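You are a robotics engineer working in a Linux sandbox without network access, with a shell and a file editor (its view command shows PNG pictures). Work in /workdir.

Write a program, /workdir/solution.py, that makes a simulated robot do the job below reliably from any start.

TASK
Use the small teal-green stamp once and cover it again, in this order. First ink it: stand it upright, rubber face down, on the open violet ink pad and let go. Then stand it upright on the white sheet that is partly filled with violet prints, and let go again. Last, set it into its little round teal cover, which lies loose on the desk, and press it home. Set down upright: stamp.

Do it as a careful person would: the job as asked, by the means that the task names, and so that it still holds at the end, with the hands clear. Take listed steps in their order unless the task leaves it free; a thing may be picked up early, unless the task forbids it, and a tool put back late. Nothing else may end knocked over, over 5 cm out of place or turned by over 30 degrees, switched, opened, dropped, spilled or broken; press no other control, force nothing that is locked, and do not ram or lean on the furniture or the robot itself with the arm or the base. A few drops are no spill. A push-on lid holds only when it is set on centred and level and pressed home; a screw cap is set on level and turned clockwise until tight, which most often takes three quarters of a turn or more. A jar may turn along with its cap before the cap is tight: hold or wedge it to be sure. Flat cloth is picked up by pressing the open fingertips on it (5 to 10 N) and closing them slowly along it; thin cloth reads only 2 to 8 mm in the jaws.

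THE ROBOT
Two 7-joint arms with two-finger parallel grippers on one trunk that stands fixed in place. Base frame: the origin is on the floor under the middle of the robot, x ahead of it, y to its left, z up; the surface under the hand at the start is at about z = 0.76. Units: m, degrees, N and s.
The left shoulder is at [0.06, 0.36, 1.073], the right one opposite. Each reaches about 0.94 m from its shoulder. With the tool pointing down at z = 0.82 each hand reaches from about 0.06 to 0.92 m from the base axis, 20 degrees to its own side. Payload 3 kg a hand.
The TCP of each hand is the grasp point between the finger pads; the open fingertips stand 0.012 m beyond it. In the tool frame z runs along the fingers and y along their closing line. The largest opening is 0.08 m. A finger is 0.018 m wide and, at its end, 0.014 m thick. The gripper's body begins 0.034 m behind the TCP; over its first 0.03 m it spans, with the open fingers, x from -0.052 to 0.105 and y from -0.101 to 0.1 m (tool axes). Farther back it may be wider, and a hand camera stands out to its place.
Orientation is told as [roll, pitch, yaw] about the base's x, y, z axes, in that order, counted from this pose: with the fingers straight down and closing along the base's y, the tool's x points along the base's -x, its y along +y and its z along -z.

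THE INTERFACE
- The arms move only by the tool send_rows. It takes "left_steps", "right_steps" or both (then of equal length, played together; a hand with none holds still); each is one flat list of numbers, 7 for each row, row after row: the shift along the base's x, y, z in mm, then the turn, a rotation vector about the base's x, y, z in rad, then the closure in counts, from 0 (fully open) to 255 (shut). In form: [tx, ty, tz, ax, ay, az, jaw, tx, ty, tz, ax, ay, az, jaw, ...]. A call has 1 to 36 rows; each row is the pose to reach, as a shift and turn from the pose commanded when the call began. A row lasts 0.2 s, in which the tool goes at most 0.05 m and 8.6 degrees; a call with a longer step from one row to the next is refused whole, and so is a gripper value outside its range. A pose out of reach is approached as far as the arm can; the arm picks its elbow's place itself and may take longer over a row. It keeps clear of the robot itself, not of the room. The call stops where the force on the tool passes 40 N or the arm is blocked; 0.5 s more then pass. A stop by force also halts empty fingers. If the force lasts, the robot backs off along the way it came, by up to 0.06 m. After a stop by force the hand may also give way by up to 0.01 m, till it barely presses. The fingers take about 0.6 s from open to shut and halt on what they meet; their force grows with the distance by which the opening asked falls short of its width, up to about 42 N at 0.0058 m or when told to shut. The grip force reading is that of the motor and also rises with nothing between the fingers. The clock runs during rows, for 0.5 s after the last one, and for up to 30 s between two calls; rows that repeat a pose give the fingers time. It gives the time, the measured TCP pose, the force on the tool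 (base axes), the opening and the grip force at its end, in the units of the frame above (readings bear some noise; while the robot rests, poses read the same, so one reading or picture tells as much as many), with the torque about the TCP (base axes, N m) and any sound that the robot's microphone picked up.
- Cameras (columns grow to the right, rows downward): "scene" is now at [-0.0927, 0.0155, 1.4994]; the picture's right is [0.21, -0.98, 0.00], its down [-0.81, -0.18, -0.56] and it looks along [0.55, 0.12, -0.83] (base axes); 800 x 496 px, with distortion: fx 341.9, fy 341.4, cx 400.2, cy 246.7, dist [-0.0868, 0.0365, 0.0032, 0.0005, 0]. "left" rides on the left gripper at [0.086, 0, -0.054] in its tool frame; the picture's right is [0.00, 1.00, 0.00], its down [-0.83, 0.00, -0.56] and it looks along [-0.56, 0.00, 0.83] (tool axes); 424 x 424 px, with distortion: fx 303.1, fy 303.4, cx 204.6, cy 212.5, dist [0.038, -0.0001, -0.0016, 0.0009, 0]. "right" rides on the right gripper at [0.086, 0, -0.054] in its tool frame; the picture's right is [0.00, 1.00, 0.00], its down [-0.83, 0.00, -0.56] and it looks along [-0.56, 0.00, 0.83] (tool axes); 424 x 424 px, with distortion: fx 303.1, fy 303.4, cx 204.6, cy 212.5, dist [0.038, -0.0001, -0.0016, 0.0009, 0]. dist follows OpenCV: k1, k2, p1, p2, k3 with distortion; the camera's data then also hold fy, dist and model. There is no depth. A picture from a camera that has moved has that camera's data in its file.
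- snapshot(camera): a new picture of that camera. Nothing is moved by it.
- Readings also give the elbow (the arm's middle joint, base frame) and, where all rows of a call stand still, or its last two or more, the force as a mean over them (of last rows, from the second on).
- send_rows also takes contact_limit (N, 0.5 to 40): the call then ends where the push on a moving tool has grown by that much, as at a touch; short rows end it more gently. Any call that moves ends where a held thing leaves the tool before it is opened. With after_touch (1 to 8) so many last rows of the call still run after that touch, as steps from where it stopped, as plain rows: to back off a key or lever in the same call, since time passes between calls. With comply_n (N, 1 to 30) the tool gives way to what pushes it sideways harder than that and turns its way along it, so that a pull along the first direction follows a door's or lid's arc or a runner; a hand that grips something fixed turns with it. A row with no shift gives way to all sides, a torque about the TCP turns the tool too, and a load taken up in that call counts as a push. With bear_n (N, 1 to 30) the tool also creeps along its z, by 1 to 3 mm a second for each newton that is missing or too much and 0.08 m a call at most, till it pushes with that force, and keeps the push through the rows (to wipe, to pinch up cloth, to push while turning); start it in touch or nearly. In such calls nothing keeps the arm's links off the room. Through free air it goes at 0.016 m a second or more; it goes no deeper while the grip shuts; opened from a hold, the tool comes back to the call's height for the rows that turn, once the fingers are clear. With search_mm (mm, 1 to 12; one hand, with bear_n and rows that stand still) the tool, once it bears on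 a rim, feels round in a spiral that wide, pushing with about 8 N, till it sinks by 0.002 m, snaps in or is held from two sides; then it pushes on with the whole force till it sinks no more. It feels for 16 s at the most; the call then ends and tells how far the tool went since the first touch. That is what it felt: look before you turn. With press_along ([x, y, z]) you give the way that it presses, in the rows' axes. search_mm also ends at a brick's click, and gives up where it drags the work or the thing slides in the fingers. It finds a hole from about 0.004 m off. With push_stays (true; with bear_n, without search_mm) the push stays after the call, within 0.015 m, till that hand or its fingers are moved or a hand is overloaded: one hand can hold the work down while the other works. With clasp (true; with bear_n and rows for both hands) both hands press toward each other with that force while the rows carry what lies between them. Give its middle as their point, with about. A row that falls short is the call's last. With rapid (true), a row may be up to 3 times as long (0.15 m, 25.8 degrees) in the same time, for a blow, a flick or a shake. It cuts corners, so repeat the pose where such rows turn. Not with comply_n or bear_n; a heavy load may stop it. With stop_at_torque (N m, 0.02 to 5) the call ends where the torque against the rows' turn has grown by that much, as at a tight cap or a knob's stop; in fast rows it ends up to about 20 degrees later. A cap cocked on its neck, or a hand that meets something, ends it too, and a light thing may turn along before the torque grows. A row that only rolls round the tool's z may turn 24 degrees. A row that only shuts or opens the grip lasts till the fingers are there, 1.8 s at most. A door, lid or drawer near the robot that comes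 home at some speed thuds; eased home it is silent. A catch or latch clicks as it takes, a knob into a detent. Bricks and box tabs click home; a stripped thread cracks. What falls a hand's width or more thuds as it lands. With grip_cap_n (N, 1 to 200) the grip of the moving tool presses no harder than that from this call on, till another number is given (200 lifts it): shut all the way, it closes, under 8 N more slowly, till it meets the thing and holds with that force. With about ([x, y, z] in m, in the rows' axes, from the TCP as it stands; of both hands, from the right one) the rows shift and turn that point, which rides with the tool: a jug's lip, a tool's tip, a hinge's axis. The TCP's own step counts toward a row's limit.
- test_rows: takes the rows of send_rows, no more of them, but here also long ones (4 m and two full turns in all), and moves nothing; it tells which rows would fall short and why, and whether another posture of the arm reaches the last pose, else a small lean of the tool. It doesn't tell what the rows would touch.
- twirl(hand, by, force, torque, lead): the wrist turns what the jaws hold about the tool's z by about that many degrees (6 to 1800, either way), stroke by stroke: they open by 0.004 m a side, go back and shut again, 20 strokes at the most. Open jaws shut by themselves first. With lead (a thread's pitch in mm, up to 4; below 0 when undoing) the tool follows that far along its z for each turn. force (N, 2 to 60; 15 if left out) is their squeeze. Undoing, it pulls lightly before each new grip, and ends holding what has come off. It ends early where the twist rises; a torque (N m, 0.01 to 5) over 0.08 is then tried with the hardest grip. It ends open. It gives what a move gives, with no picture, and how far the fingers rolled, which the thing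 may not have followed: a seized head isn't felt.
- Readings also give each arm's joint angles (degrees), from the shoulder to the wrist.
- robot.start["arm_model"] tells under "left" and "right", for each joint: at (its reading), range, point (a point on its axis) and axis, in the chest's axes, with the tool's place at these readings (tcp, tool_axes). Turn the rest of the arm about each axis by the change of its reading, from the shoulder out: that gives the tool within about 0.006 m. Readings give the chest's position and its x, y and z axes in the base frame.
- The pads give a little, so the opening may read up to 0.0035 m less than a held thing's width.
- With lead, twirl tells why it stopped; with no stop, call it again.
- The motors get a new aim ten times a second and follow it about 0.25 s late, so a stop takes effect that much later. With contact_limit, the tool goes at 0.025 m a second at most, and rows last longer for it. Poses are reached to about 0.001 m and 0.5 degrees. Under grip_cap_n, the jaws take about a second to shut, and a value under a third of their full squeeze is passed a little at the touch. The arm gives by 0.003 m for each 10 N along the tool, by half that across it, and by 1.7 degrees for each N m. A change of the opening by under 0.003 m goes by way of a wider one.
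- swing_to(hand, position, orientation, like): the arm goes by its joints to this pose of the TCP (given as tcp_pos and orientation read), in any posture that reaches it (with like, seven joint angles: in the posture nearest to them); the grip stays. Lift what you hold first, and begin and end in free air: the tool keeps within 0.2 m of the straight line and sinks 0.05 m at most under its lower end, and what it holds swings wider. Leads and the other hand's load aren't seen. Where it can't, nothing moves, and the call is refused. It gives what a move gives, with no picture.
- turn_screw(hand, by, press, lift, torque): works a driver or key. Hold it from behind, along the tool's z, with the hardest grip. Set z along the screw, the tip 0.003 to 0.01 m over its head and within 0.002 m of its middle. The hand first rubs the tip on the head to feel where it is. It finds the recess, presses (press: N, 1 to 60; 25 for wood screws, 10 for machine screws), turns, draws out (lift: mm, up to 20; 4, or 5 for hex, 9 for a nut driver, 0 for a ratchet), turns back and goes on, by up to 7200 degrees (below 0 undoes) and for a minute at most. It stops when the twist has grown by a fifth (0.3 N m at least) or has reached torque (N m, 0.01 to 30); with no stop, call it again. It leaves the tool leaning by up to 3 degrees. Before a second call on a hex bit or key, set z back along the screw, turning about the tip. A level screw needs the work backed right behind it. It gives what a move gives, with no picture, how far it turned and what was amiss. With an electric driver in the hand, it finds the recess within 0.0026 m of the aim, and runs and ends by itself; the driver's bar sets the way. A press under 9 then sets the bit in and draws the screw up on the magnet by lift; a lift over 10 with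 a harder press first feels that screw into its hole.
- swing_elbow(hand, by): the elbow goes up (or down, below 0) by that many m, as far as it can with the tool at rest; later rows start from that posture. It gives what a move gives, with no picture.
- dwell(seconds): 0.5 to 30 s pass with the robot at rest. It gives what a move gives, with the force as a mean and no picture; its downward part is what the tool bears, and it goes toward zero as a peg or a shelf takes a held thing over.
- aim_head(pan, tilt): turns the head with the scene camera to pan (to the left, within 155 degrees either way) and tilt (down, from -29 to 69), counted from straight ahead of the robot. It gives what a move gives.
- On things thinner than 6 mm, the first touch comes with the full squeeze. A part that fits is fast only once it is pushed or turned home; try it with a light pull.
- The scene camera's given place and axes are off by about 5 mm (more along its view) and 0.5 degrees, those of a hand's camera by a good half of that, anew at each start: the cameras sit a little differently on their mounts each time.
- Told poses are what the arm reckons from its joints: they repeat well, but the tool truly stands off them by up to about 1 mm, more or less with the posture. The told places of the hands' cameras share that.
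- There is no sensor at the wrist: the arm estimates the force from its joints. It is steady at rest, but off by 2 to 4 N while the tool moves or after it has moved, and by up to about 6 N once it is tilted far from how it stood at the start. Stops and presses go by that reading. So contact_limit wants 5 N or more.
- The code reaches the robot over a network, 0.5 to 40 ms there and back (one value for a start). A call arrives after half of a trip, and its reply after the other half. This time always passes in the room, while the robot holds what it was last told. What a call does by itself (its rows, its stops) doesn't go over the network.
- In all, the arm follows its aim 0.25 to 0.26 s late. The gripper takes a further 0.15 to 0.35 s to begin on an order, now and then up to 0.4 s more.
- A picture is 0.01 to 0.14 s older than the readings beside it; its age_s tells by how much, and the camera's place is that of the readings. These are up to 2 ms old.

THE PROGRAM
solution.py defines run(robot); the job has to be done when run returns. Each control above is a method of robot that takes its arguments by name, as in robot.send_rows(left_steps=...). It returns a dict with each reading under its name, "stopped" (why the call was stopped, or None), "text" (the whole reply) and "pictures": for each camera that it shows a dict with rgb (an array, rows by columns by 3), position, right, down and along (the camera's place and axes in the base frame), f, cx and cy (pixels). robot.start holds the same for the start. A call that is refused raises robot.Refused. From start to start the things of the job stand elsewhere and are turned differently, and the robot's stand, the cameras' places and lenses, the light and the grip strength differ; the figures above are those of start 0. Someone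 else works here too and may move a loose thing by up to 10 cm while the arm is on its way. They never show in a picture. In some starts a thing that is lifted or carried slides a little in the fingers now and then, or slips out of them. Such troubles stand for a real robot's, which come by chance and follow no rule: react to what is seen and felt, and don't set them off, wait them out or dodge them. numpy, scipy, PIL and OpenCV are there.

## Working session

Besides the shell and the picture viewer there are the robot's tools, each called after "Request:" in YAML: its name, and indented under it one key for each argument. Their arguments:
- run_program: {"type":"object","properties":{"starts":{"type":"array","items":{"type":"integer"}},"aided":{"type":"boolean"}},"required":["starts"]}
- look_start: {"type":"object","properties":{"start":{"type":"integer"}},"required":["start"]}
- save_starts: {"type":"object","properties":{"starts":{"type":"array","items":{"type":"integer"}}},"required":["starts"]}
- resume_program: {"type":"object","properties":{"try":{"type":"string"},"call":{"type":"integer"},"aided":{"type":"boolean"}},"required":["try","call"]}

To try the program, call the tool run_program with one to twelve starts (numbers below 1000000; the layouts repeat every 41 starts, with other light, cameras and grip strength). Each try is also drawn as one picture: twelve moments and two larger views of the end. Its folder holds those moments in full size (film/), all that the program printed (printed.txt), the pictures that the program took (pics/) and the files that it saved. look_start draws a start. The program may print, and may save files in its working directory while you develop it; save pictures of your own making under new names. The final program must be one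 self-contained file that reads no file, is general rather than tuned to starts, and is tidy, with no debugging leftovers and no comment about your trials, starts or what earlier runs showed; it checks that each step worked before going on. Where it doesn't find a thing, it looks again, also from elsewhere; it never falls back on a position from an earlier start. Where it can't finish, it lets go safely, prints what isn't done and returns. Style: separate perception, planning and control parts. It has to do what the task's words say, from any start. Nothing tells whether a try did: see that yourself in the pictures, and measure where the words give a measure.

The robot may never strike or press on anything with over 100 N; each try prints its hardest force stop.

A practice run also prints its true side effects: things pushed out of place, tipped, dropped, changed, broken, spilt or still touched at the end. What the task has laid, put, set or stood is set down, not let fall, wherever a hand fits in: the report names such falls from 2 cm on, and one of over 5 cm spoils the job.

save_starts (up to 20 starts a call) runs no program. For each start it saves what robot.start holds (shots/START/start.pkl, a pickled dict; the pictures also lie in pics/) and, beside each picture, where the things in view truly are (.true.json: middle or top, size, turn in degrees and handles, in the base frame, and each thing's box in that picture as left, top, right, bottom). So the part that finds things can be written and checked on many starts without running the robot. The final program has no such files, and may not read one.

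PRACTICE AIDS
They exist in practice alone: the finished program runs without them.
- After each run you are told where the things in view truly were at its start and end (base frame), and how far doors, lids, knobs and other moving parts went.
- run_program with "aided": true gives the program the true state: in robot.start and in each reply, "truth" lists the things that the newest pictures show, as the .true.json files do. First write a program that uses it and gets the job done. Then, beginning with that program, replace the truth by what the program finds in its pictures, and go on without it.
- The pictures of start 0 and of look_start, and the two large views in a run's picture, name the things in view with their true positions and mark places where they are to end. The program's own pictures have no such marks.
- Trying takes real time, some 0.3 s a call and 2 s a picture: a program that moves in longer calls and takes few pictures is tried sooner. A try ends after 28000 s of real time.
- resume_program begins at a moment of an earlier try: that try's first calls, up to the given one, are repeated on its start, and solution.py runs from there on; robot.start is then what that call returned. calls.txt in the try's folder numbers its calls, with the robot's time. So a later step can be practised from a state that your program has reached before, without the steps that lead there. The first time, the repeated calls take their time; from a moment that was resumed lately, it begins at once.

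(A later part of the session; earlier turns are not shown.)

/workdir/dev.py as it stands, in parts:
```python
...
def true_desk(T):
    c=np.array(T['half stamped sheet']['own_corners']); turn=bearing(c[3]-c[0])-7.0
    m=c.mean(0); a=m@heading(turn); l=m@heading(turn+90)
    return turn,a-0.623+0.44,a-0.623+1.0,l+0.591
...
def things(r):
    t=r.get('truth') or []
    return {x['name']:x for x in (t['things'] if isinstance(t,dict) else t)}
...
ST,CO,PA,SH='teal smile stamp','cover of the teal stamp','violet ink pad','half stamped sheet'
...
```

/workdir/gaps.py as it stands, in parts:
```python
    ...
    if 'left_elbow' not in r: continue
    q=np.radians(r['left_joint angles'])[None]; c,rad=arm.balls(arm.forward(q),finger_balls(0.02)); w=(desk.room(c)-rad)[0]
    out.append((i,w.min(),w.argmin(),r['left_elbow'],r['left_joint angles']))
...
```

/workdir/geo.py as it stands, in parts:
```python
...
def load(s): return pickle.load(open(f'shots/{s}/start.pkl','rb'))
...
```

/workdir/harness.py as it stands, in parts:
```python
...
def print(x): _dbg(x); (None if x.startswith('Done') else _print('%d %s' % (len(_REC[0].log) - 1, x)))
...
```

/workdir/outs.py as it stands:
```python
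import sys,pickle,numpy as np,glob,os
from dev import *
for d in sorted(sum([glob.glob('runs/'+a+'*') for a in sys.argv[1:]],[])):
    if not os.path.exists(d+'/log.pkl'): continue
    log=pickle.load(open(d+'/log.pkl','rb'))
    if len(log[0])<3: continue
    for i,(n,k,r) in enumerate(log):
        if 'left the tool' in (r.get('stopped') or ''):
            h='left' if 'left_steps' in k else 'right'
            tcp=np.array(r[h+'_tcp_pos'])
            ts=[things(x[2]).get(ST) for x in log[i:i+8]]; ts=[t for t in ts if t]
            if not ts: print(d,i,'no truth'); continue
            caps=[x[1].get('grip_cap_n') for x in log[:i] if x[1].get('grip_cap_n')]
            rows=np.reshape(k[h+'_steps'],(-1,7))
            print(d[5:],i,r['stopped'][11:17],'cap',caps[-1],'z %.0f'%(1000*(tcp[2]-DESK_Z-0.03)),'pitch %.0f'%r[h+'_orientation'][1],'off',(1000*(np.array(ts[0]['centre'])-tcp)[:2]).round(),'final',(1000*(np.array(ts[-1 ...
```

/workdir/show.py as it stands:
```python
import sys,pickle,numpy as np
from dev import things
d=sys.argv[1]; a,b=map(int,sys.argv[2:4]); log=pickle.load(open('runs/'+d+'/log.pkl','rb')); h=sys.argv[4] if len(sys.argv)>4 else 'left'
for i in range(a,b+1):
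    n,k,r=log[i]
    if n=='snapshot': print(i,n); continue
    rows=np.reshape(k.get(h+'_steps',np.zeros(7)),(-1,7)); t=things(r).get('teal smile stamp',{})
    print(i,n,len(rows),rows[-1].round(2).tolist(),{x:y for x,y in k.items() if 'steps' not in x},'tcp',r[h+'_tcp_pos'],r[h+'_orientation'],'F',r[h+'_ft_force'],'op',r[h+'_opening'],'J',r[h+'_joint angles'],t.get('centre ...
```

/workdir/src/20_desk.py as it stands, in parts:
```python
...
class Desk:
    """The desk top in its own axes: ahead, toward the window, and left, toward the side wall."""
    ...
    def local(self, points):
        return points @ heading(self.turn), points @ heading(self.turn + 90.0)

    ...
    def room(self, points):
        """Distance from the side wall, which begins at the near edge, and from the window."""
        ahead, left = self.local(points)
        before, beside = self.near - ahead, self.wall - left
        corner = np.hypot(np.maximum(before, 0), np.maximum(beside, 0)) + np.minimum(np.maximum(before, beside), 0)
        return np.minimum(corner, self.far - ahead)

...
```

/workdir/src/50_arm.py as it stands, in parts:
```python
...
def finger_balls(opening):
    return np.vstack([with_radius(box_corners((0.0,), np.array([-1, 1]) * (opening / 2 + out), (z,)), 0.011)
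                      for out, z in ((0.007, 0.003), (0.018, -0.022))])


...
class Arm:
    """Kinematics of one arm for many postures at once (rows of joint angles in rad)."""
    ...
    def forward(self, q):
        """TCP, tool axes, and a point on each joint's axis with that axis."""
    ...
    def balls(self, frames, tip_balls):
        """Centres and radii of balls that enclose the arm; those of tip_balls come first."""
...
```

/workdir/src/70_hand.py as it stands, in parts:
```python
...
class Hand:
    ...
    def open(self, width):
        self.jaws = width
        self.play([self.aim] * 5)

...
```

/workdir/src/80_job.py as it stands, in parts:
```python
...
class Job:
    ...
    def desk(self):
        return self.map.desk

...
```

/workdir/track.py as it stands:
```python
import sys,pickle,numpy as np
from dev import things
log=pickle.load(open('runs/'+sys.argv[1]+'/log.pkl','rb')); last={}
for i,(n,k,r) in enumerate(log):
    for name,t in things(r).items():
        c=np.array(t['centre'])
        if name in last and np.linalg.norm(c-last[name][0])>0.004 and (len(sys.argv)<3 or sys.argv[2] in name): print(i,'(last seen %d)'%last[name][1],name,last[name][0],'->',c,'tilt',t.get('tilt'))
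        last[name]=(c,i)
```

```bash
cd /workdir; python3 outs.py 031; python3 track.py 031_start52 pad; cut -c1-170 runs/031_start41/debug.txt | sed -n '5,60p' | grep -v "lost False"; python3 show.py 031_start41 36 60 | grep -v snapshot | sed 's/send_rows.*tcp//; s/op 0.0[0-9]*//' | cut -c1-200
```

```text
031_start22 36 row 10 cap 5.0 z 23 pitch 0 off [-25. -28.] final [-25. -28.] z 11 tilt 101
031_start22 65 row 9  cap 5.0 z 23 pitch -0 off [  5. -35.] final [  5. -35.] z 11 tilt 101
031_start22 129 row 19 cap 5.0 z 24 pitch 0 off [-43. -25.] final [-43. -25.] z 20 tilt 0
031_start24 46 row 15 cap 5.0 z 22 pitch 0 off [-14.   4.] final [-14.   4.] z 11 tilt 101
031_start24 62 row 11 cap 5.0 z 27 pitch 56 off [-27. -24.] final [-27. -24.] z 11 tilt 101
031_start24 109 row 20 cap 5.0 z 23 pitch -0 off [ -9. -54.] final [ -9. -54.] z 20 tilt 0
031_start38 65 row 9  cap 5.0 z 22 pitch 0 off [-37.   9.] final [-37.   9.] z 11 tilt 101
031_start41 36 row 12 cap 5.0 z 24 pitch 0 off [38. 12.] final [38. 12.] z 11 tilt 101
031_start52 30 row 4  cap 5.0 z 23 pitch -25 off [18. 26.] final [18. 26.] z 20 tilt 0
031_start52 68 row 13 cap 5.0 z 23 pitch 0 off [ 2. 52.] final [ 2. 52.] z 20 tilt 1
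031_start52 83 row 16 cap 5.0 z 22 pitch -0 off [ 2. 48.] final [ 2. 48.] z 20 tilt 0
031_start52 118 row 7  cap 5.0 z 23 pitch -18 off [ -9. -43.] final [ -9. -43.] z 20 tilt 0
30 (last seen 29) violet ink pad [0.574 0.009 0.766] -> [ 0.62  -0.004  0.766] tilt 0
   21 find stamp True [794.5  74.7 760. ] tilt 0 sup 1.00 err [-0.5 -0.3 -0.4] true tilt 0
   21 plan_carry left pitch 0>0 yaw 15>15 z 0.813 cost 19
   23 find stamp True [749.7  41.8 760. ] tilt 0 sup 1.00 err [ 0.7  0.8 -0.4] true tilt 0
On the way to the violet ink pad: the stamp is not where it was.
   28 find lost True [749.4  41.7 760. ] tilt 0 level 0 err [ 0.4  0.7 -0.4] true tilt 0
   28 plan_carry left pitch 0>0 yaw 45>45 z 0.813 cost 12
   30 find stamp True [749.4  41.6 760. ] tilt 0 sup 1.00 err [ 0.4  0.6 -0.4] true tilt 0
   33 find stamp True [749.1  41.4 760. ] tilt 0 sup 1.00 err [ 0.1  0.4 -0.4] true tilt 0
   [36 send_rows] stopped in row 12 (left hand): the held thing left the tool; the commanded pose is now the
On the way to the violet ink pad: the left arm was stopped in row 12 (left hand): the held thing left the tool; the commanded pose is now the measured one.
   43 find lost True [697.6  73.7 774.2] tilt 101 level 0 err [ 0.1  0.2 -0.5] true tilt 101
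   43 plan_carry left pitch -22>58 yaw -53>-98 z 0.796 cost 163
   [44 send_rows] stopped in row 15 (left hand): the arm was blocked (forearm on something outside); the com
On the way to the violet ink pad: the left arm was stopped in row 15 (left hand): the arm was blocked (forearm on something outside); the commanded pose is now the measur
   50 find lost True [697.7  73.9 774.2] tilt 101 level 0 err [-0.   0.2 -0.5] true tilt 101
   50 plan_carry left pitch -22>58 yaw -52>-97 z 0.796 cost 164
   [51 send_rows] stopped in row 15 (left hand): the arm was blocked; the commanded pose is now the measured
On the way to the violet ink pad: the left arm was stopped in row 15 (left hand): the arm was blocked; the commanded pose is now the measured one.
   57 find lost True [697.6  74.2 774.2] tilt 101 level 0 err [-0.1  0.6 -0.5] true tilt 101
   57 plan_carry left pitch -22>58 yaw -52>-97 z 0.796 cost 170
   [58 send_rows] stopped in row 15 (left hand): the arm was blocked (forearm on something outside); the com
On the way to the violet ink pad: the left arm was stopped in row 15 (left hand): the arm was blocked (forearm on something outside); the commanded pose is now the measur
   64 find lost True [697.3  73.8 774.2] tilt 101 level 0 err [-0.4  0.1 -0.5] true tilt 101
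   64 plan_carry left pitch 41>-36 yaw 127>67 z 0.796 cost 171
   66 find stamp True [697.3  73.8 774.2] tilt 101 sup 0.00 err [-0.4  0.1 -0.5] true tilt 101
   69 find stamp True [697.3  73.8 774.2] tilt 101 sup 0.00 err [-0.4  0.1 -0.5] true tilt 101
   [72 send_rows] stopped in row 2 (left hand): the arm was blocked (forearm on something outside); the comm
On the way to the violet ink pad: the left arm was stopped in row 2 (left hand): the arm was blocked (forearm on something outside); the commanded pose is now the measure
   [73 send_rows] stopped in row 4 (left hand): the force on the tool changed by as much as was asked; the c
   73 touch_down True z 16.3 F [0.9, 3.0, 0.7]
   [75 send_rows] stopped in row 2 (left hand): the arm was blocked; the commanded pose is now the measured 
On the way to the violet ink pad: the left arm was stopped in row 2 (left hand): the arm was blocked; the commanded pose is now the measured one.
   81 find lost True [694.2  70.2 774.2] tilt 101 level 0 err [0.3 0.4 0.5] true tilt 101
   81 plan_carry left pitch 41>-36 yaw 128>68 z 0.796 cost 171
   83 find stamp True [694.2  70.2 774.2] tilt 101 sup 0.00 err [0.3 0.4 0.5] true tilt 101
   [85 send_rows] stopped in row 6 (left hand): the arm was blocked (forearm on something outside); the comm
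   [86 send_rows] stopped in row 2 (left hand): the arm was blocked (forearm on something outside); the comm
On the way to the violet ink pad: the hand met something on its way down to the stamp.
   92 find lost True [694.1  70.1 774.2] tilt 101 level 0 err [0.2 0.3 0.5] true tilt 101
   92 plan_carry left pitch 41>-36 yaw 127>67 z 0.796 cost 171
   94 find stamp True [694.1  70.1 774.2] tilt 101 sup 0.00 err [0.2 0.3 0.5] true tilt 101
   [95 send_rows] stopped in row 3 (left hand): the arm was blocked (forearm on something outside); the comm
On the way to the violet ink pad: the left arm was stopped in row 3 (left hand): the arm was blocked (forearm on something outside); the commanded pose is now the measure
  102 find lost True [694.5  70.2 774.2] tilt 101 level 0 err [0.5 0.3 0.5] true tilt 101
  102 plan_carry left pitch 41>-36 yaw 128>68 z 0.796 cost 173
   [103 send_rows] stopped in row 16 (left hand): the arm was blocked (forearm on something outside); the com
On the way to the violet ink pad: the left arm was stopped in row 16 (left hand): the arm was blocked (forearm on something outside); the commanded pose is now the measur
36  [0.6478, 0.0772, 0.8145] [-0.4, 0.4, 44.9] F [0.8, 1.5, -0.8]  J [31.2, 38.5, -6.0, 103.1, 6.8, 38.6, 66.1] [0.686, 0.089, 0.771] 101 stopped in row 12 (left hand): the held 
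37  [0.6482, 0.0769, 0.8139] [-0.2, 0.3, 44.9] F [2.3, 1.9, -0.1]  J [31.4, 38.5, -6.1, 103.0, 6.6, 38.7, 66.3] [0.686, 0.089, 0.771] 101 
38  [0.6485, 0.0769, 0.8688] [-0.2, 0.3, 44.9] F [-0.1, 1.3, 0.8]  J [31.9, 32.7, -6.8, 103.7, 5.7, 43.9, 66.9] [0.686, 0.089, 0.771] 101 
39  [0.6484, 0.0769, 0.8687] [-0.2, 0.3, 44.9] F [0.1, 1.2, 1.3]  J [31.9, 32.7, -6.8, 103.7, 5.7, 43.9, 66.9] [0.686, 0.089, 0.771] 101 
40  [0.6382, 0.0816, 0.8938] [0.1, 11.9, -25.7] F [2.7, 0.1, 0.3]  J [20.9, 34.4, 5.8, 94.1, -3.6, 63.6, 2.3] [0.686, 0.089, 0.771] 101 
42  [0.6028, 0.0466, 0.9228] [0.1, 2.2, 34.2] F [1.5, 1.8, 0.7]  J [31.2, 23.8, -1.7, 108.5, 3.5, 48.8, 61.4] [0.686, 0.089, 0.771] 101 
44  [0.666, 0.0971, 0.8467] [0.2, -22.2, -54.1] F [0.7, 2.5, 0.5]  J [-3.1, 35.5, 25.5, 115.9, -4.7, 13.5, -33.8] [0.686, 0.089, 0.771] 101 stopped in row 15 (left hand): the arm w
45  [0.6594, 0.0873, 0.876] [-0.1, -15.8, -31.2] F [1.7, 1.3, -0.3]  J [14.8, 28.9, 9.4, 114.9, -5.7, 20.9, -3.7] [0.686, 0.089, 0.771] 101 
46  [0.6593, 0.087, 0.8761] [0.0, -15.8, -31.4] F [1.4, 1.8, 0.5]  J [14.7, 28.9, 9.5, 114.9, -5.8, 21.0, -3.9] [0.686, 0.089, 0.771] 101 
47  [0.6895, 0.077, 0.907] [0.0, 11.8, -24.4] F [1.5, 1.0, -0.6]  J [19.1, 42.4, 7.0, 78.2, -4.9, 71.4, 2.4] [0.686, 0.089, 0.771] 101 
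49  [0.6534, 0.0423, 0.9379] [0.0, 2.2, 35.7] F [1.8, 1.5, 0.0]  J [28.7, 30.0, -1.1, 96.0, 3.1, 55.0, 61.6] [0.686, 0.089, 0.771] 101 
51  [0.666, 0.0975, 0.8467] [-0.3, -22.1, -52.2] F [1.5, 2.9, 1.2]  J [-3.2, 35.5, 25.5, 116.0, -5.8, 13.3, -31.1] [0.686, 0.089, 0.771] 101 stopped in row 15 (left hand): the arm w
52  [0.6719, 0.0861, 0.8797] [-0.1, -15.9, -30.3] F [1.0, 0.9, 0.2]  J [14.0, 30.1, 10.0, 112.3, -6.9, 22.3, -2.3] [0.686, 0.089, 0.771] 101 
53  [0.6716, 0.0853, 0.8797] [0.0, -16.0, -30.5] F [0.8, 1.4, 0.8]  J [14.0, 30.1, 10.0, 112.4, -7.0, 22.3, -2.4] [0.686, 0.089, 0.771] 101 
54  [0.6889, 0.0781, 0.9074] [-0.1, 12.1, -24.3] F [2.6, 1.0, -1.3]  J [18.3, 42.6, 8.0, 78.1, -5.5, 71.9, 2.7] [0.686, 0.089, 0.771] 101 
56  [0.6545, 0.0427, 0.9375] [-0.1, 1.9, 36.0] F [0.6, 0.8, 0.6]  J [28.0, 30.1, -0.3, 96.0, 2.3, 54.7, 62.4] [0.686, 0.089, 0.771] 101 
58  [0.6659, 0.0991, 0.8489] [0.2, -21.8, -53.0] F [1.6, 1.6, -0.6]  J [-3.8, 35.3, 25.9, 116.1, -7.3, 13.7, -30.6] [0.686, 0.089, 0.771] 101 stopped in row 15 (left hand): the arm w
59  [0.6725, 0.0856, 0.8806] [0.0, -16.2, -30.4] F [0.5, 1.5, 2.2]  J [13.3, 30.1, 10.7, 112.3, -7.9, 22.1, -1.7] [0.686, 0.089, 0.771] 101 
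60  [0.6724, 0.0855, 0.8802] [0.1, -16.2, -30.7] F [0.8, 0.6, 0.5]  J [13.3, 30.2, 10.7, 112.3, -8.0, 22.1, -1.9] [0.686, 0.089, 0.771] 101 
```

```bash
cd /workdir && cat > t35.py <<'E'
import glob,os
from t33 import *
for d in sorted(glob.glob('runs/0*')):
    if not os.path.exists(d+'/log.pkl'): continue
    log=pickle.load(open(d+'/log.pkl','rb'))
    if len(log[0])<3: continue
    st=log[0][2]; T=things(st)
    for i,(n,k,r) in enumerate(log):
        T={**things(r),**T}
        if 'blocked' in (r.get('stopped') or '') and SH in T:
            h='left' if 'left_steps' in k else 'right'
            arm=Arm(st['arm_model'][h],st['chest position'],st['chest axes']); desk=Desk(*true_desk(T))
            fr=arm.forward(np.radians(r[h+'_joint angles'])[None]); c,rad=arm.balls(fr,finger_balls(0.05)); c=c[0]
            gap=desk.room(c)-rad; j=gap.argmin(); pts=fr[2][0]
            f=lambda p:np.array([desk.local(p)[0]-desk.near,desk.wall-desk.local(p)[1],p[2]])
            print(d[5:],i,r['stopped'][45:72],'gap %.0f ball %d'%(1000*gap[j],j-len(c)),f(c[j]),'elbow',f(pts[3]),'wrist',f(pts[5]),'J',np.round(r[h+'_joint angles'][:5]))
E
python3 t35.py
```

```text
024_start6 100 cked (forearm on something  gap 15 ball -3 [-0.047  0.063  1.302] elbow [-0.13   0.056  1.279] wrist [0.123 0.211 1.022] J [-19.  38.  37. 114. -26.]
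025_start2 37 ocked (hand on something ou gap -7 ball -11 [0.189 0.043 1.019] elbow [-0.16   0.076  1.305] wrist [0.108 0.099 1.018] J [-23.  31.  20. 120.  31.]
025_start2 39 cked (hand on something out gap -6 ball -11 [0.189 0.044 1.03 ] elbow [-0.165  0.079  1.31 ] wrist [0.108 0.099 1.029] J [-23.  29.  20. 121.  31.]
027_start22 355 cked (forearm on something  gap 25 ball -3 [-0.019  0.087  1.269] elbow [-0.096  0.079  1.232] wrist [0.107 0.411 1.173] J [ 162.  -56. -104.   96.  -58.]
027_start22 357 cked; the commanded pose is gap 25 ball -3 [-0.019  0.087  1.27 ] elbow [-0.096  0.079  1.233] wrist [0.104 0.412 1.174] J [ 162.  -56. -104.   97.  -58.]
027_start22 359 cked; the commanded pose is gap 27 ball -3 [-0.022  0.088  1.274] elbow [-0.099  0.077  1.237] wrist [0.092 0.415 1.175] J [ 161.  -55. -103.   99.  -58.]
027_start22 361 cked; the commanded pose is gap 28 ball -3 [-0.022  0.089  1.275] elbow [-0.099  0.077  1.238] wrist [0.089 0.416 1.175] J [ 161.  -55. -103.   99.  -58.]
027_start22 363 cked; the commanded pose is gap 28 ball -1 [-0.074  0.053  1.193] elbow [-0.101  0.076  1.241] wrist [0.08  0.419 1.179] J [ 160.  -55. -102.  101.  -57.]
027_start22 365 cked; the commanded pose is gap 29 ball -1 [-0.074  0.052  1.194] elbow [-0.102  0.076  1.242] wrist [0.079 0.419 1.179] J [ 160.  -55. -102.  101.  -57.]
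031_start41 44 ocked (forearm on something gap 35 ball -3 [-0.055  0.083  1.309] elbow [-0.135  0.062  1.287] wrist [0.1   0.214 1.011] J [ -3.  36.  26. 116.  -5.]
031_start41 51 ocked; the commanded pose i gap 35 ball -3 [-0.054  0.082  1.309] elbow [-0.135  0.062  1.287] wrist [0.099 0.213 1.011] J [ -3.  36.  26. 116.  -6.]
031_start41 58 ocked (forearm on something gap 33 ball -3 [-0.055  0.08   1.31 ] elbow [-0.136  0.06   1.288] wrist [0.1   0.211 1.013] J [ -4.  35.  26. 116.  -7.]
031_start41 72 cked (forearm on something  gap 34 ball -1 [-0.085  0.045  1.224] elbow [-0.106  0.099  1.24 ] wrist [0.126 0.267 0.971] J [  6.  46.  21. 104.  97.]
031_start41 75 cked; the commanded pose is gap 35 ball -1 [-0.086  0.045  1.225] elbow [-0.107  0.099  1.24 ] wrist [0.125 0.267 0.971] J [  6.  45.  21. 104.  97.]
031_start41 85 cked (forearm on something  gap 39 ball -1 [-0.094  0.037  1.24 ] elbow [-0.116  0.09   1.257] wrist [0.12  0.273 1.002] J [  3.  42.  26. 106.  97.]
031_start41 86 cked (forearm on something  gap 46 ball -1 [-0.098  0.047  1.247] elbow [-0.121  0.1    1.261] wrist [0.117 0.274 1.001] J [  6.  41.  22. 106.  97.]
031_start41 95 cked (forearm on something  gap 42 ball -1 [-0.098  0.034  1.247] elbow [-0.12   0.087  1.264] wrist [0.115 0.269 1.007] J [  2.  41.  26. 108.  92.]
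031_start41 103 ocked (forearm on something gap 53 ball -1 [-0.11   0.033  1.265] elbow [-0.133  0.085  1.281] wrist [0.105 0.269 1.028] J [  2.  37.  27. 110.  87.]
031_start41 111 ocked (forearm on something gap 55 ball -1 [-0.112  0.031  1.268] elbow [-0.136  0.084  1.284] wrist [0.103 0.268 1.033] J [  2.  36.  27. 111.  86.]
031_start41 119 ocked; the commanded pose i gap 54 ball -1 [-0.111  0.033  1.267] elbow [-0.135  0.086  1.283] wrist [0.103 0.267 1.028] J [  2.  37.  26. 111.  85.]
```

View /workdir/runs/031_start41/film.png

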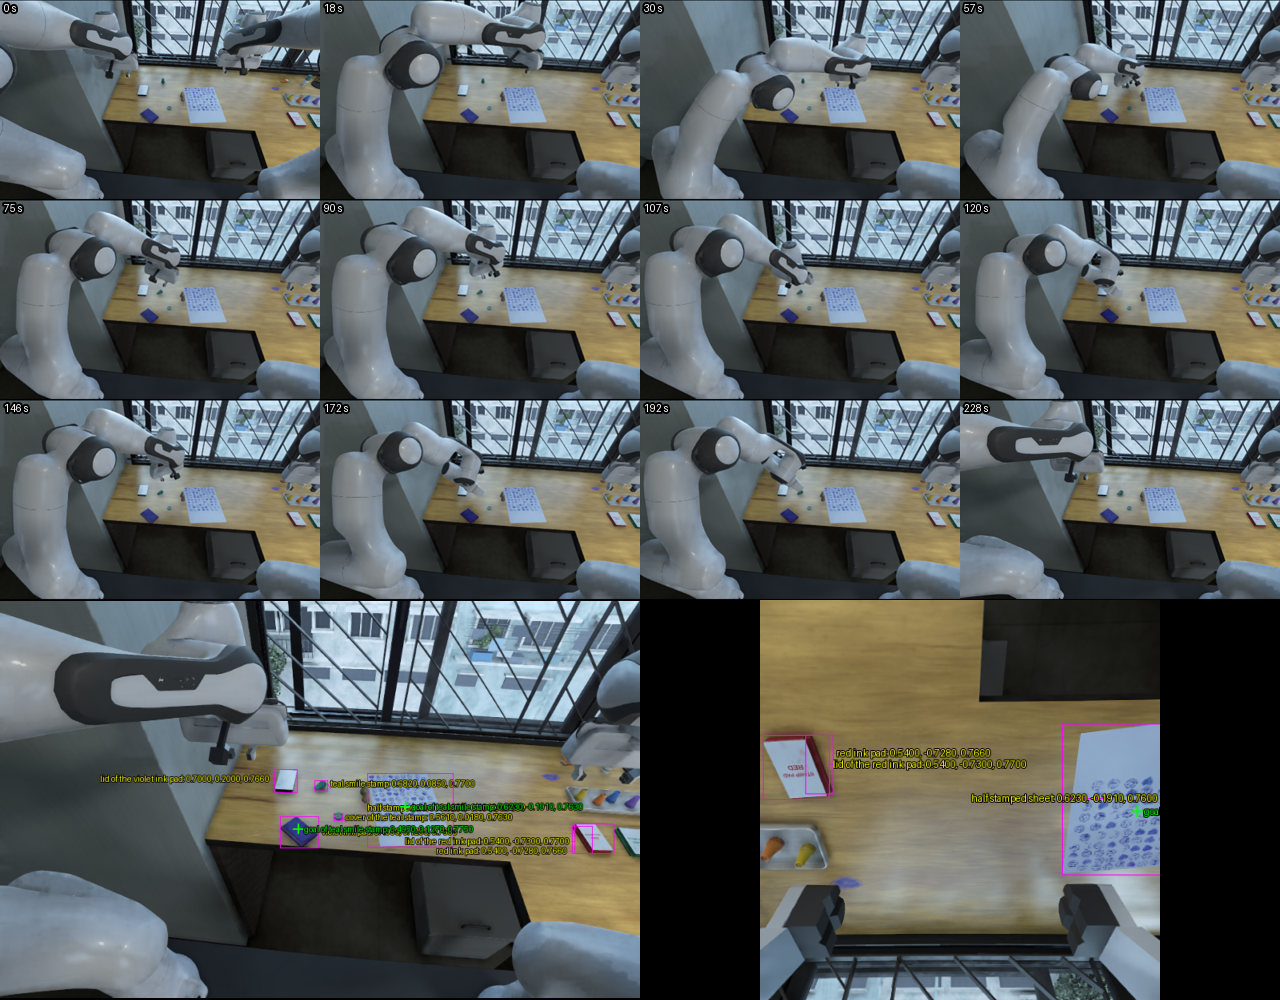

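```bash
cd /workdir && cat > t36.py <<'E'
import glob,os
from t33 import *
B=[];F=[]
for d in sorted(glob.glob('runs/0[23]*')):
    if not os.path.exists(d+'/log.pkl'): continue
    log=pickle.load(open(d+'/log.pkl','rb'))
    if len(log[0])<3: continue
    st=log[0][2]; T=things(st)
    if SH not in T: continue
    arm=Arm(st['arm_model']['left'],st['chest position'],st['chest axes']); desk=Desk(*true_desk(T))
    idx=[i for i,(n,k,r) in enumerate(log) if 'left_joint angles' in r]
    q=np.radians([log[i][2]['left_joint angles'] for i in idx]); c,rad=arm.balls(arm.forward(q),finger_balls(0.05)); c=c[:,-10:]; rad=rad[-10:]
    for i,cc in zip(idx,c):
        g=[1000*(replace(desk,near=desk.near-e).room(cc)-rad).min() for e in (0,0.04,0.05,0.06,0.07,0.09)]
        (B if 'blocked' in (log[i][2].get('stopped') or '') and 'hand on' not in log[i][2]['stopped'] else F).append((np.round(g),d[5:],i))
for b in B: print('B',*b)
seen=set()
for b in sorted(F,key=lambda b:b[0][3]):
    if b[1] not in seen and len(seen)<14: seen.add(b[1]); print('F',*b)
E
python3 t36.py
```

```text
B [ 15.  -1.  -1.  -3. -13. -33.] 024_start6 100
B [25.  0. -4. -6. -7. -7.] 027_start22 355
B [25.  0. -4. -6. -7. -7.] 027_start22 357
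B [27. -0. -5. -8. -9. -9.] 027_start22 359
B [28.  0. -4. -7. -9. -9.] 027_start22 361
B [28.  0. -4. -8. -9. -9.] 027_start22 363
B [ 29.   0.  -4.  -8. -10. -10.] 027_start22 365
B [ 35.  16.   6.  -4. -14. -34.] 031_start41 44
B [ 35.  16.   6.  -4. -14. -34.] 031_start41 51
B [ 33.  16.   6.  -4. -14. -33.] 031_start41 58
B [ 34.   2.  -5. -10. -15. -17.] 031_start41 72
B [ 35.   2.  -5. -10. -14. -17.] 031_start41 75
B [ 39.   3.  -5. -12. -18. -25.] 031_start41 85
B [ 46.  12.   5.  -2.  -8. -15.] 031_start41 86
B [ 42.   5.  -3. -11. -18. -27.] 031_start41 95
B [ 53.  15.   6.  -2. -10. -24.] 031_start41 103
B [ 55.  17.   8.  -1.  -9. -23.] 031_start41 111
B [ 54.  17.   8.  -1.  -9. -23.] 031_start41 119
F [ 34.   2.  -5. -11. -15. -17.] 031_start41 68
F [27. -0. -5. -8. -9. -9.] 027_start22 360
F [ 24.   8.   1.  -5. -10. -16.] 022_start9 126
F [ 40.  12.   4.  -4. -11. -21.] 031_start24 64
F [ 15.  -1.  -2.  -3. -13. -33.] 024_start6 99
F [ 43.  11.   4.  -2.  -7. -12.] 024_start12 128
F [ 24.  13.   5.  -2.  -9. -18.] 026_start34 64
F [ 44.  22.  12.   2.  -7. -26.] 031_start22 48
F [20. 10.  6.  3.  1.  0.] 025_start2 37
F [ 51.  26.  17.   8.  -2. -19.] 021_start0 4
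F [ 52.  29.  20.  10.   1. -16.] 030_start41 4
F [56. 24. 17. 11.  6. -1.] 027_start31 72
F [ 55.  30.  20.  11.   2. -15.] 030_start51 4
F [56. 25. 18. 12.  8.  1.] 026_start14 68
```

```bash
cd /workdir && ls && wc -l src/* && cat src/00_head.py src/20_desk.py
```

```text
__pycache__
base.py
build.sh
creep.py
creep2.py
crop.py
dev.py
e1.py
e2.py
e3.py
e4.py
e5.py
ed.py
gaps.py
geo.py
harness.py
held.pkl
kin.py
mk_held.py
mont.py
moves.py
o1.txt
o2.txt
outs.py
pics
runs
sheet.py
shots
show.py
slides.py
slides2.py
solution.py
src
src_bak1
src_bak2
src_bak3
start0
summ.py
t1.py
t10.py
t11.py
t12.py
t13.py
t14.py
t15.py
t16.py
t17.py
t18.py
t19.py
t2.py
t20.py
t21.py
t22.py
t23.py
t24.py
t25.py
t26.py
t27.py
t28.py
t29.py
t3.py
t30.py
t31.py
t32.py
t33.py
t34.py
t35.py
t36.py
t4.py
t5.py
t6.py
t7.py
t8.py
t9.py
tab.py
track.py
v
   67 src/00_head.py
  152 src/10_view.py
  107 src/20_desk.py
   43 src/25_calib.py
  256 src/30_teal.py
   74 src/35_fallen.py
   90 src/40_flat.py
   88 src/45_things.py
  137 src/50_arm.py
  367 src/60_plan.py
  156 src/70_hand.py
  356 src/80_job.py
 1893 total
"""Ink the teal stamp, print it on the sheet and press it into its cover.

The file has four parts: perception (pictures to places), planning (places to
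arm paths), control (paths to robot calls) and the job that strings them together.
Lengths are in metres and angles in degrees, in the robot's base frame.
"""
from dataclasses import dataclass, replace

import cv2
import numpy as np
from scipy import ndimage
from scipy.optimize import least_squares
from scipy.spatial.transform import Rotation

# ----------------------------------------------------------------------------
# What is known beforehand: the desk's height and the shapes of the things
# ----------------------------------------------------------------------------
DESK_Z = 0.76
UP = np.array([0.0, 0.0, 1.0])

# Bodies of revolution, as (height over the foot, radius).
STAMP_PROFILE = np.array([
    (0.0, 8.6), (2.0, 9.9), (4.0, 12.1), (6.0, 12.7), (8.0, 12.75), (10.0, 12.1), (13.0, 11.0),
    (16.0, 10.2), (20.0, 9.3), (26.0, 8.4), (33.0, 7.5), (38.6, 7.0), (39.3, 6.6)]) / 1000
COVER_PROFILE = np.array([(0.0, 12.5), (2.9, 12.8), (5.7, 12.85)]) / 1000
INKED_HEIGHT = 0.012       # up to here the inked stamp has the pad's colour
LYING_TILT = 101.0         # of the stamp's axis, when it lies on its side
SELF_RIGHTING = 26.0       # from this tilt it still drops back on its face
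COVER_FLOOR = 0.002        # the stamp's foot is this high when it is pressed home
COVER_SEAT = 0.003         # and this high when it stands loose in the cover
COVER_RIM = 0.006
COVERED_PROFILE = np.vstack([COVER_PROFILE, STAMP_PROFILE[STAMP_PROFILE[:, 0] > 0.003] + (COVER_FLOOR, 0)])
PAD_SIZE = (0.095, 0.064)
PAD_HEIGHT = 0.012
SHEET_SIZE = (0.297, 0.210)
SURVEY_WIDTH = 1.0


class Trouble(Exception):
    """A step cannot go on in the way that it was begun."""
    weight = 1


class DeadEnd(Trouble):
    """Trouble that another attempt is unlikely to get past."""
    weight = 4


def unit(v):
    return v / np.linalg.norm(v, axis=-1, keepdims=True)


def heading(degrees):
    """Level unit vectors that point the given way."""
    a = np.radians(degrees)
    return np.stack([np.cos(a), np.sin(a), np.zeros_like(a)], -1)


def bearing(v):
    return np.degrees(np.arctan2(v[..., 1], v[..., 0]))


def apart(a, b):
    """The distance between points as seen from above."""
    return np.linalg.norm(a[..., :2] - b[..., :2], axis=-1)


# ----------------------------------------------------------------------------
# Perception: the desk, its walls and what stands tall on it
# ----------------------------------------------------------------------------
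@dataclass(frozen=True)
class Desk:
    """The desk top in its own axes: ahead, toward the window, and left, toward the side wall."""
    turn: float
    near: float
    far: float
    wall: float

    def local(self, points):
        return points @ heading(self.turn), points @ heading(self.turn + 90.0)

    def place(self, ahead, left, z=DESK_Z):
        return ahead * heading(self.turn) + left * heading(self.turn + 90.0) + z * UP

    def room(self, points):
        """Distance from the side wall, which begins at the near edge, and from the window."""
        ahead, left = self.local(points)
        before, beside = self.near - ahead, self.wall - left
        corner = np.hypot(np.maximum(before, 0), np.maximum(beside, 0)) + np.minimum(np.maximum(before, beside), 0)
        return np.minimum(corner, self.far - ahead)

    def holds(self, points, margin=0.0):
        ahead, left = self.local(points)
        return (ahead > self.near + margin) & (ahead < self.far - margin) & (left < self.wall - margin)

    def corners(self, width):
        return np.array([self.place(a, b) for a in (self.near, self.far) for b in (self.wall, self.wall - width)])


def wood_mask(rgb, seen):
    rgb = smooth(rgb, 0.8)
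    red, green, blue = shares(rgb)
    brown = seen & (red - blue > 0.09) & (red - green > 0.015) & (green - blue > 0.03) & (rgb[..., 0] > 55)
    if brown.sum() < 200:
        return np.zeros_like(brown)
    return opened(brown & (rgb[..., 0] > 0.55 * np.median(rgb[..., 0][brown])), 1)


def find_desk(views, cell=0.004):
    """Fits the desk's three edges to the wood that the views show. Unseen wood only makes it smaller."""
    patch = Patch(-0.1, -0.8, int(1.4 / cell), int(2.0 / cell), cell)
    places = patch.places()
    wood, rim = np.zeros((2, patch.rows, patch.cols), bool)
    for view in views:
        rgb, seen = view.from_above(patch)
        mask = wood_mask(rgb, seen)
        wood |= mask
        rim |= mask & grown(~mask, 1) & ~grown(~seen, 2)
    labels, _ = ndimage.label(opened(wood, 2))
    wood = (labels > 0) & (np.bincount(labels.ravel())[labels] * cell ** 2 > 0.003)
    if wood.sum() * cell ** 2 < 0.03 or not (rim & wood).any():
        return None

    def straightness(turn):
        bins = np.arange(-2, 2, cell)
        counts = [ndimage.gaussian_filter1d(np.histogram(edge @ heading(turn + a), bins)[0].astype(float), 1.0)
                  for a in (0.0, 90.0)]
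        return sum((c ** 2).sum() for c in counts)

    edge, top = places[rim & wood], places[wood]
    turn = max(np.arange(0, 90, 0.25), key=straightness)
    turn = max(turn + np.array([-180.0, -90.0, 0.0, 90.0]), key=lambda t: np.percentile(top @ heading(t), 2))
    ahead, left = top @ heading(turn), top @ heading(turn + 90.0)

    def bound(values):
        """The highest value that a strip a few centimetres long still reaches."""
        return np.sort(values)[-min(len(values), int(0.06 / cell))]

    wall = bound(left)
    return Desk(float(turn), -bound(-ahead[left > wall - 0.25]), bound(ahead[left > wall - 0.8]), wall)


def raised_points(view, other):
    """Points of a view that match the other view far better well above the desk than on it."""
    levels = np.arange(-0.02, 0.076, 0.005)
    rays = view.rays(np.stack(np.indices(view.clear.shape)[::-1], -1))
    own, their = (detail(v.rgb, v.clear, 0.9, 6.0) for v in (view, other))
    costs, seen = [], ~grown(~view.clear, 4)
    for level in levels:
        marks, shown = other.sample(their, other.project(view.position + rays * (view.position[2] - DESK_Z - level)))
        costs.append(smooth(((marks - own) ** 2).mean(-1), 2.0))
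        seen &= ~grown(~shown, 4)
    costs = np.array(costs)
    flat, best = costs[levels < 0.016].min(0), costs.min(0)
    texture = smooth((own ** 2).mean(-1), 2.0)
    sure = opened(seen & (best < 0.4 * flat) & (best < 0.3 * texture) & (flat - best > 0.002) & (best < costs[-1]), 1)
    return view.position + rays[sure] * (view.position[2] - DESK_Z - levels[costs.argmin(0)[sure]])[:, None]


def tall_things(views, desk, patch):
    """A map of the heights of what stands tall on the desk, from a row of overlapping views."""
    heights, votes = np.zeros((2, patch.rows, patch.cols))
    for view, other in [*zip(views, views[1:]), *zip(views[1:], views)]:
        points = raised_points(view, other)
        points = points[desk.holds(points, 0.02)]
        row, col = np.round(patch.index(points)).astype(int)
        inside = (row >= 0) & (row < patch.rows) & (col >= 0) & (col < patch.cols)
        found = np.zeros_like(heights)
        np.maximum.at(found, (row[inside], col[inside]), points[inside, 2] - DESK_Z)
        heights = np.maximum(heights, found)
        votes += grown(found > 0, 1)
    return cv2.dilate(np.where(votes >= 3, heights, 0.0), disc(1))
```

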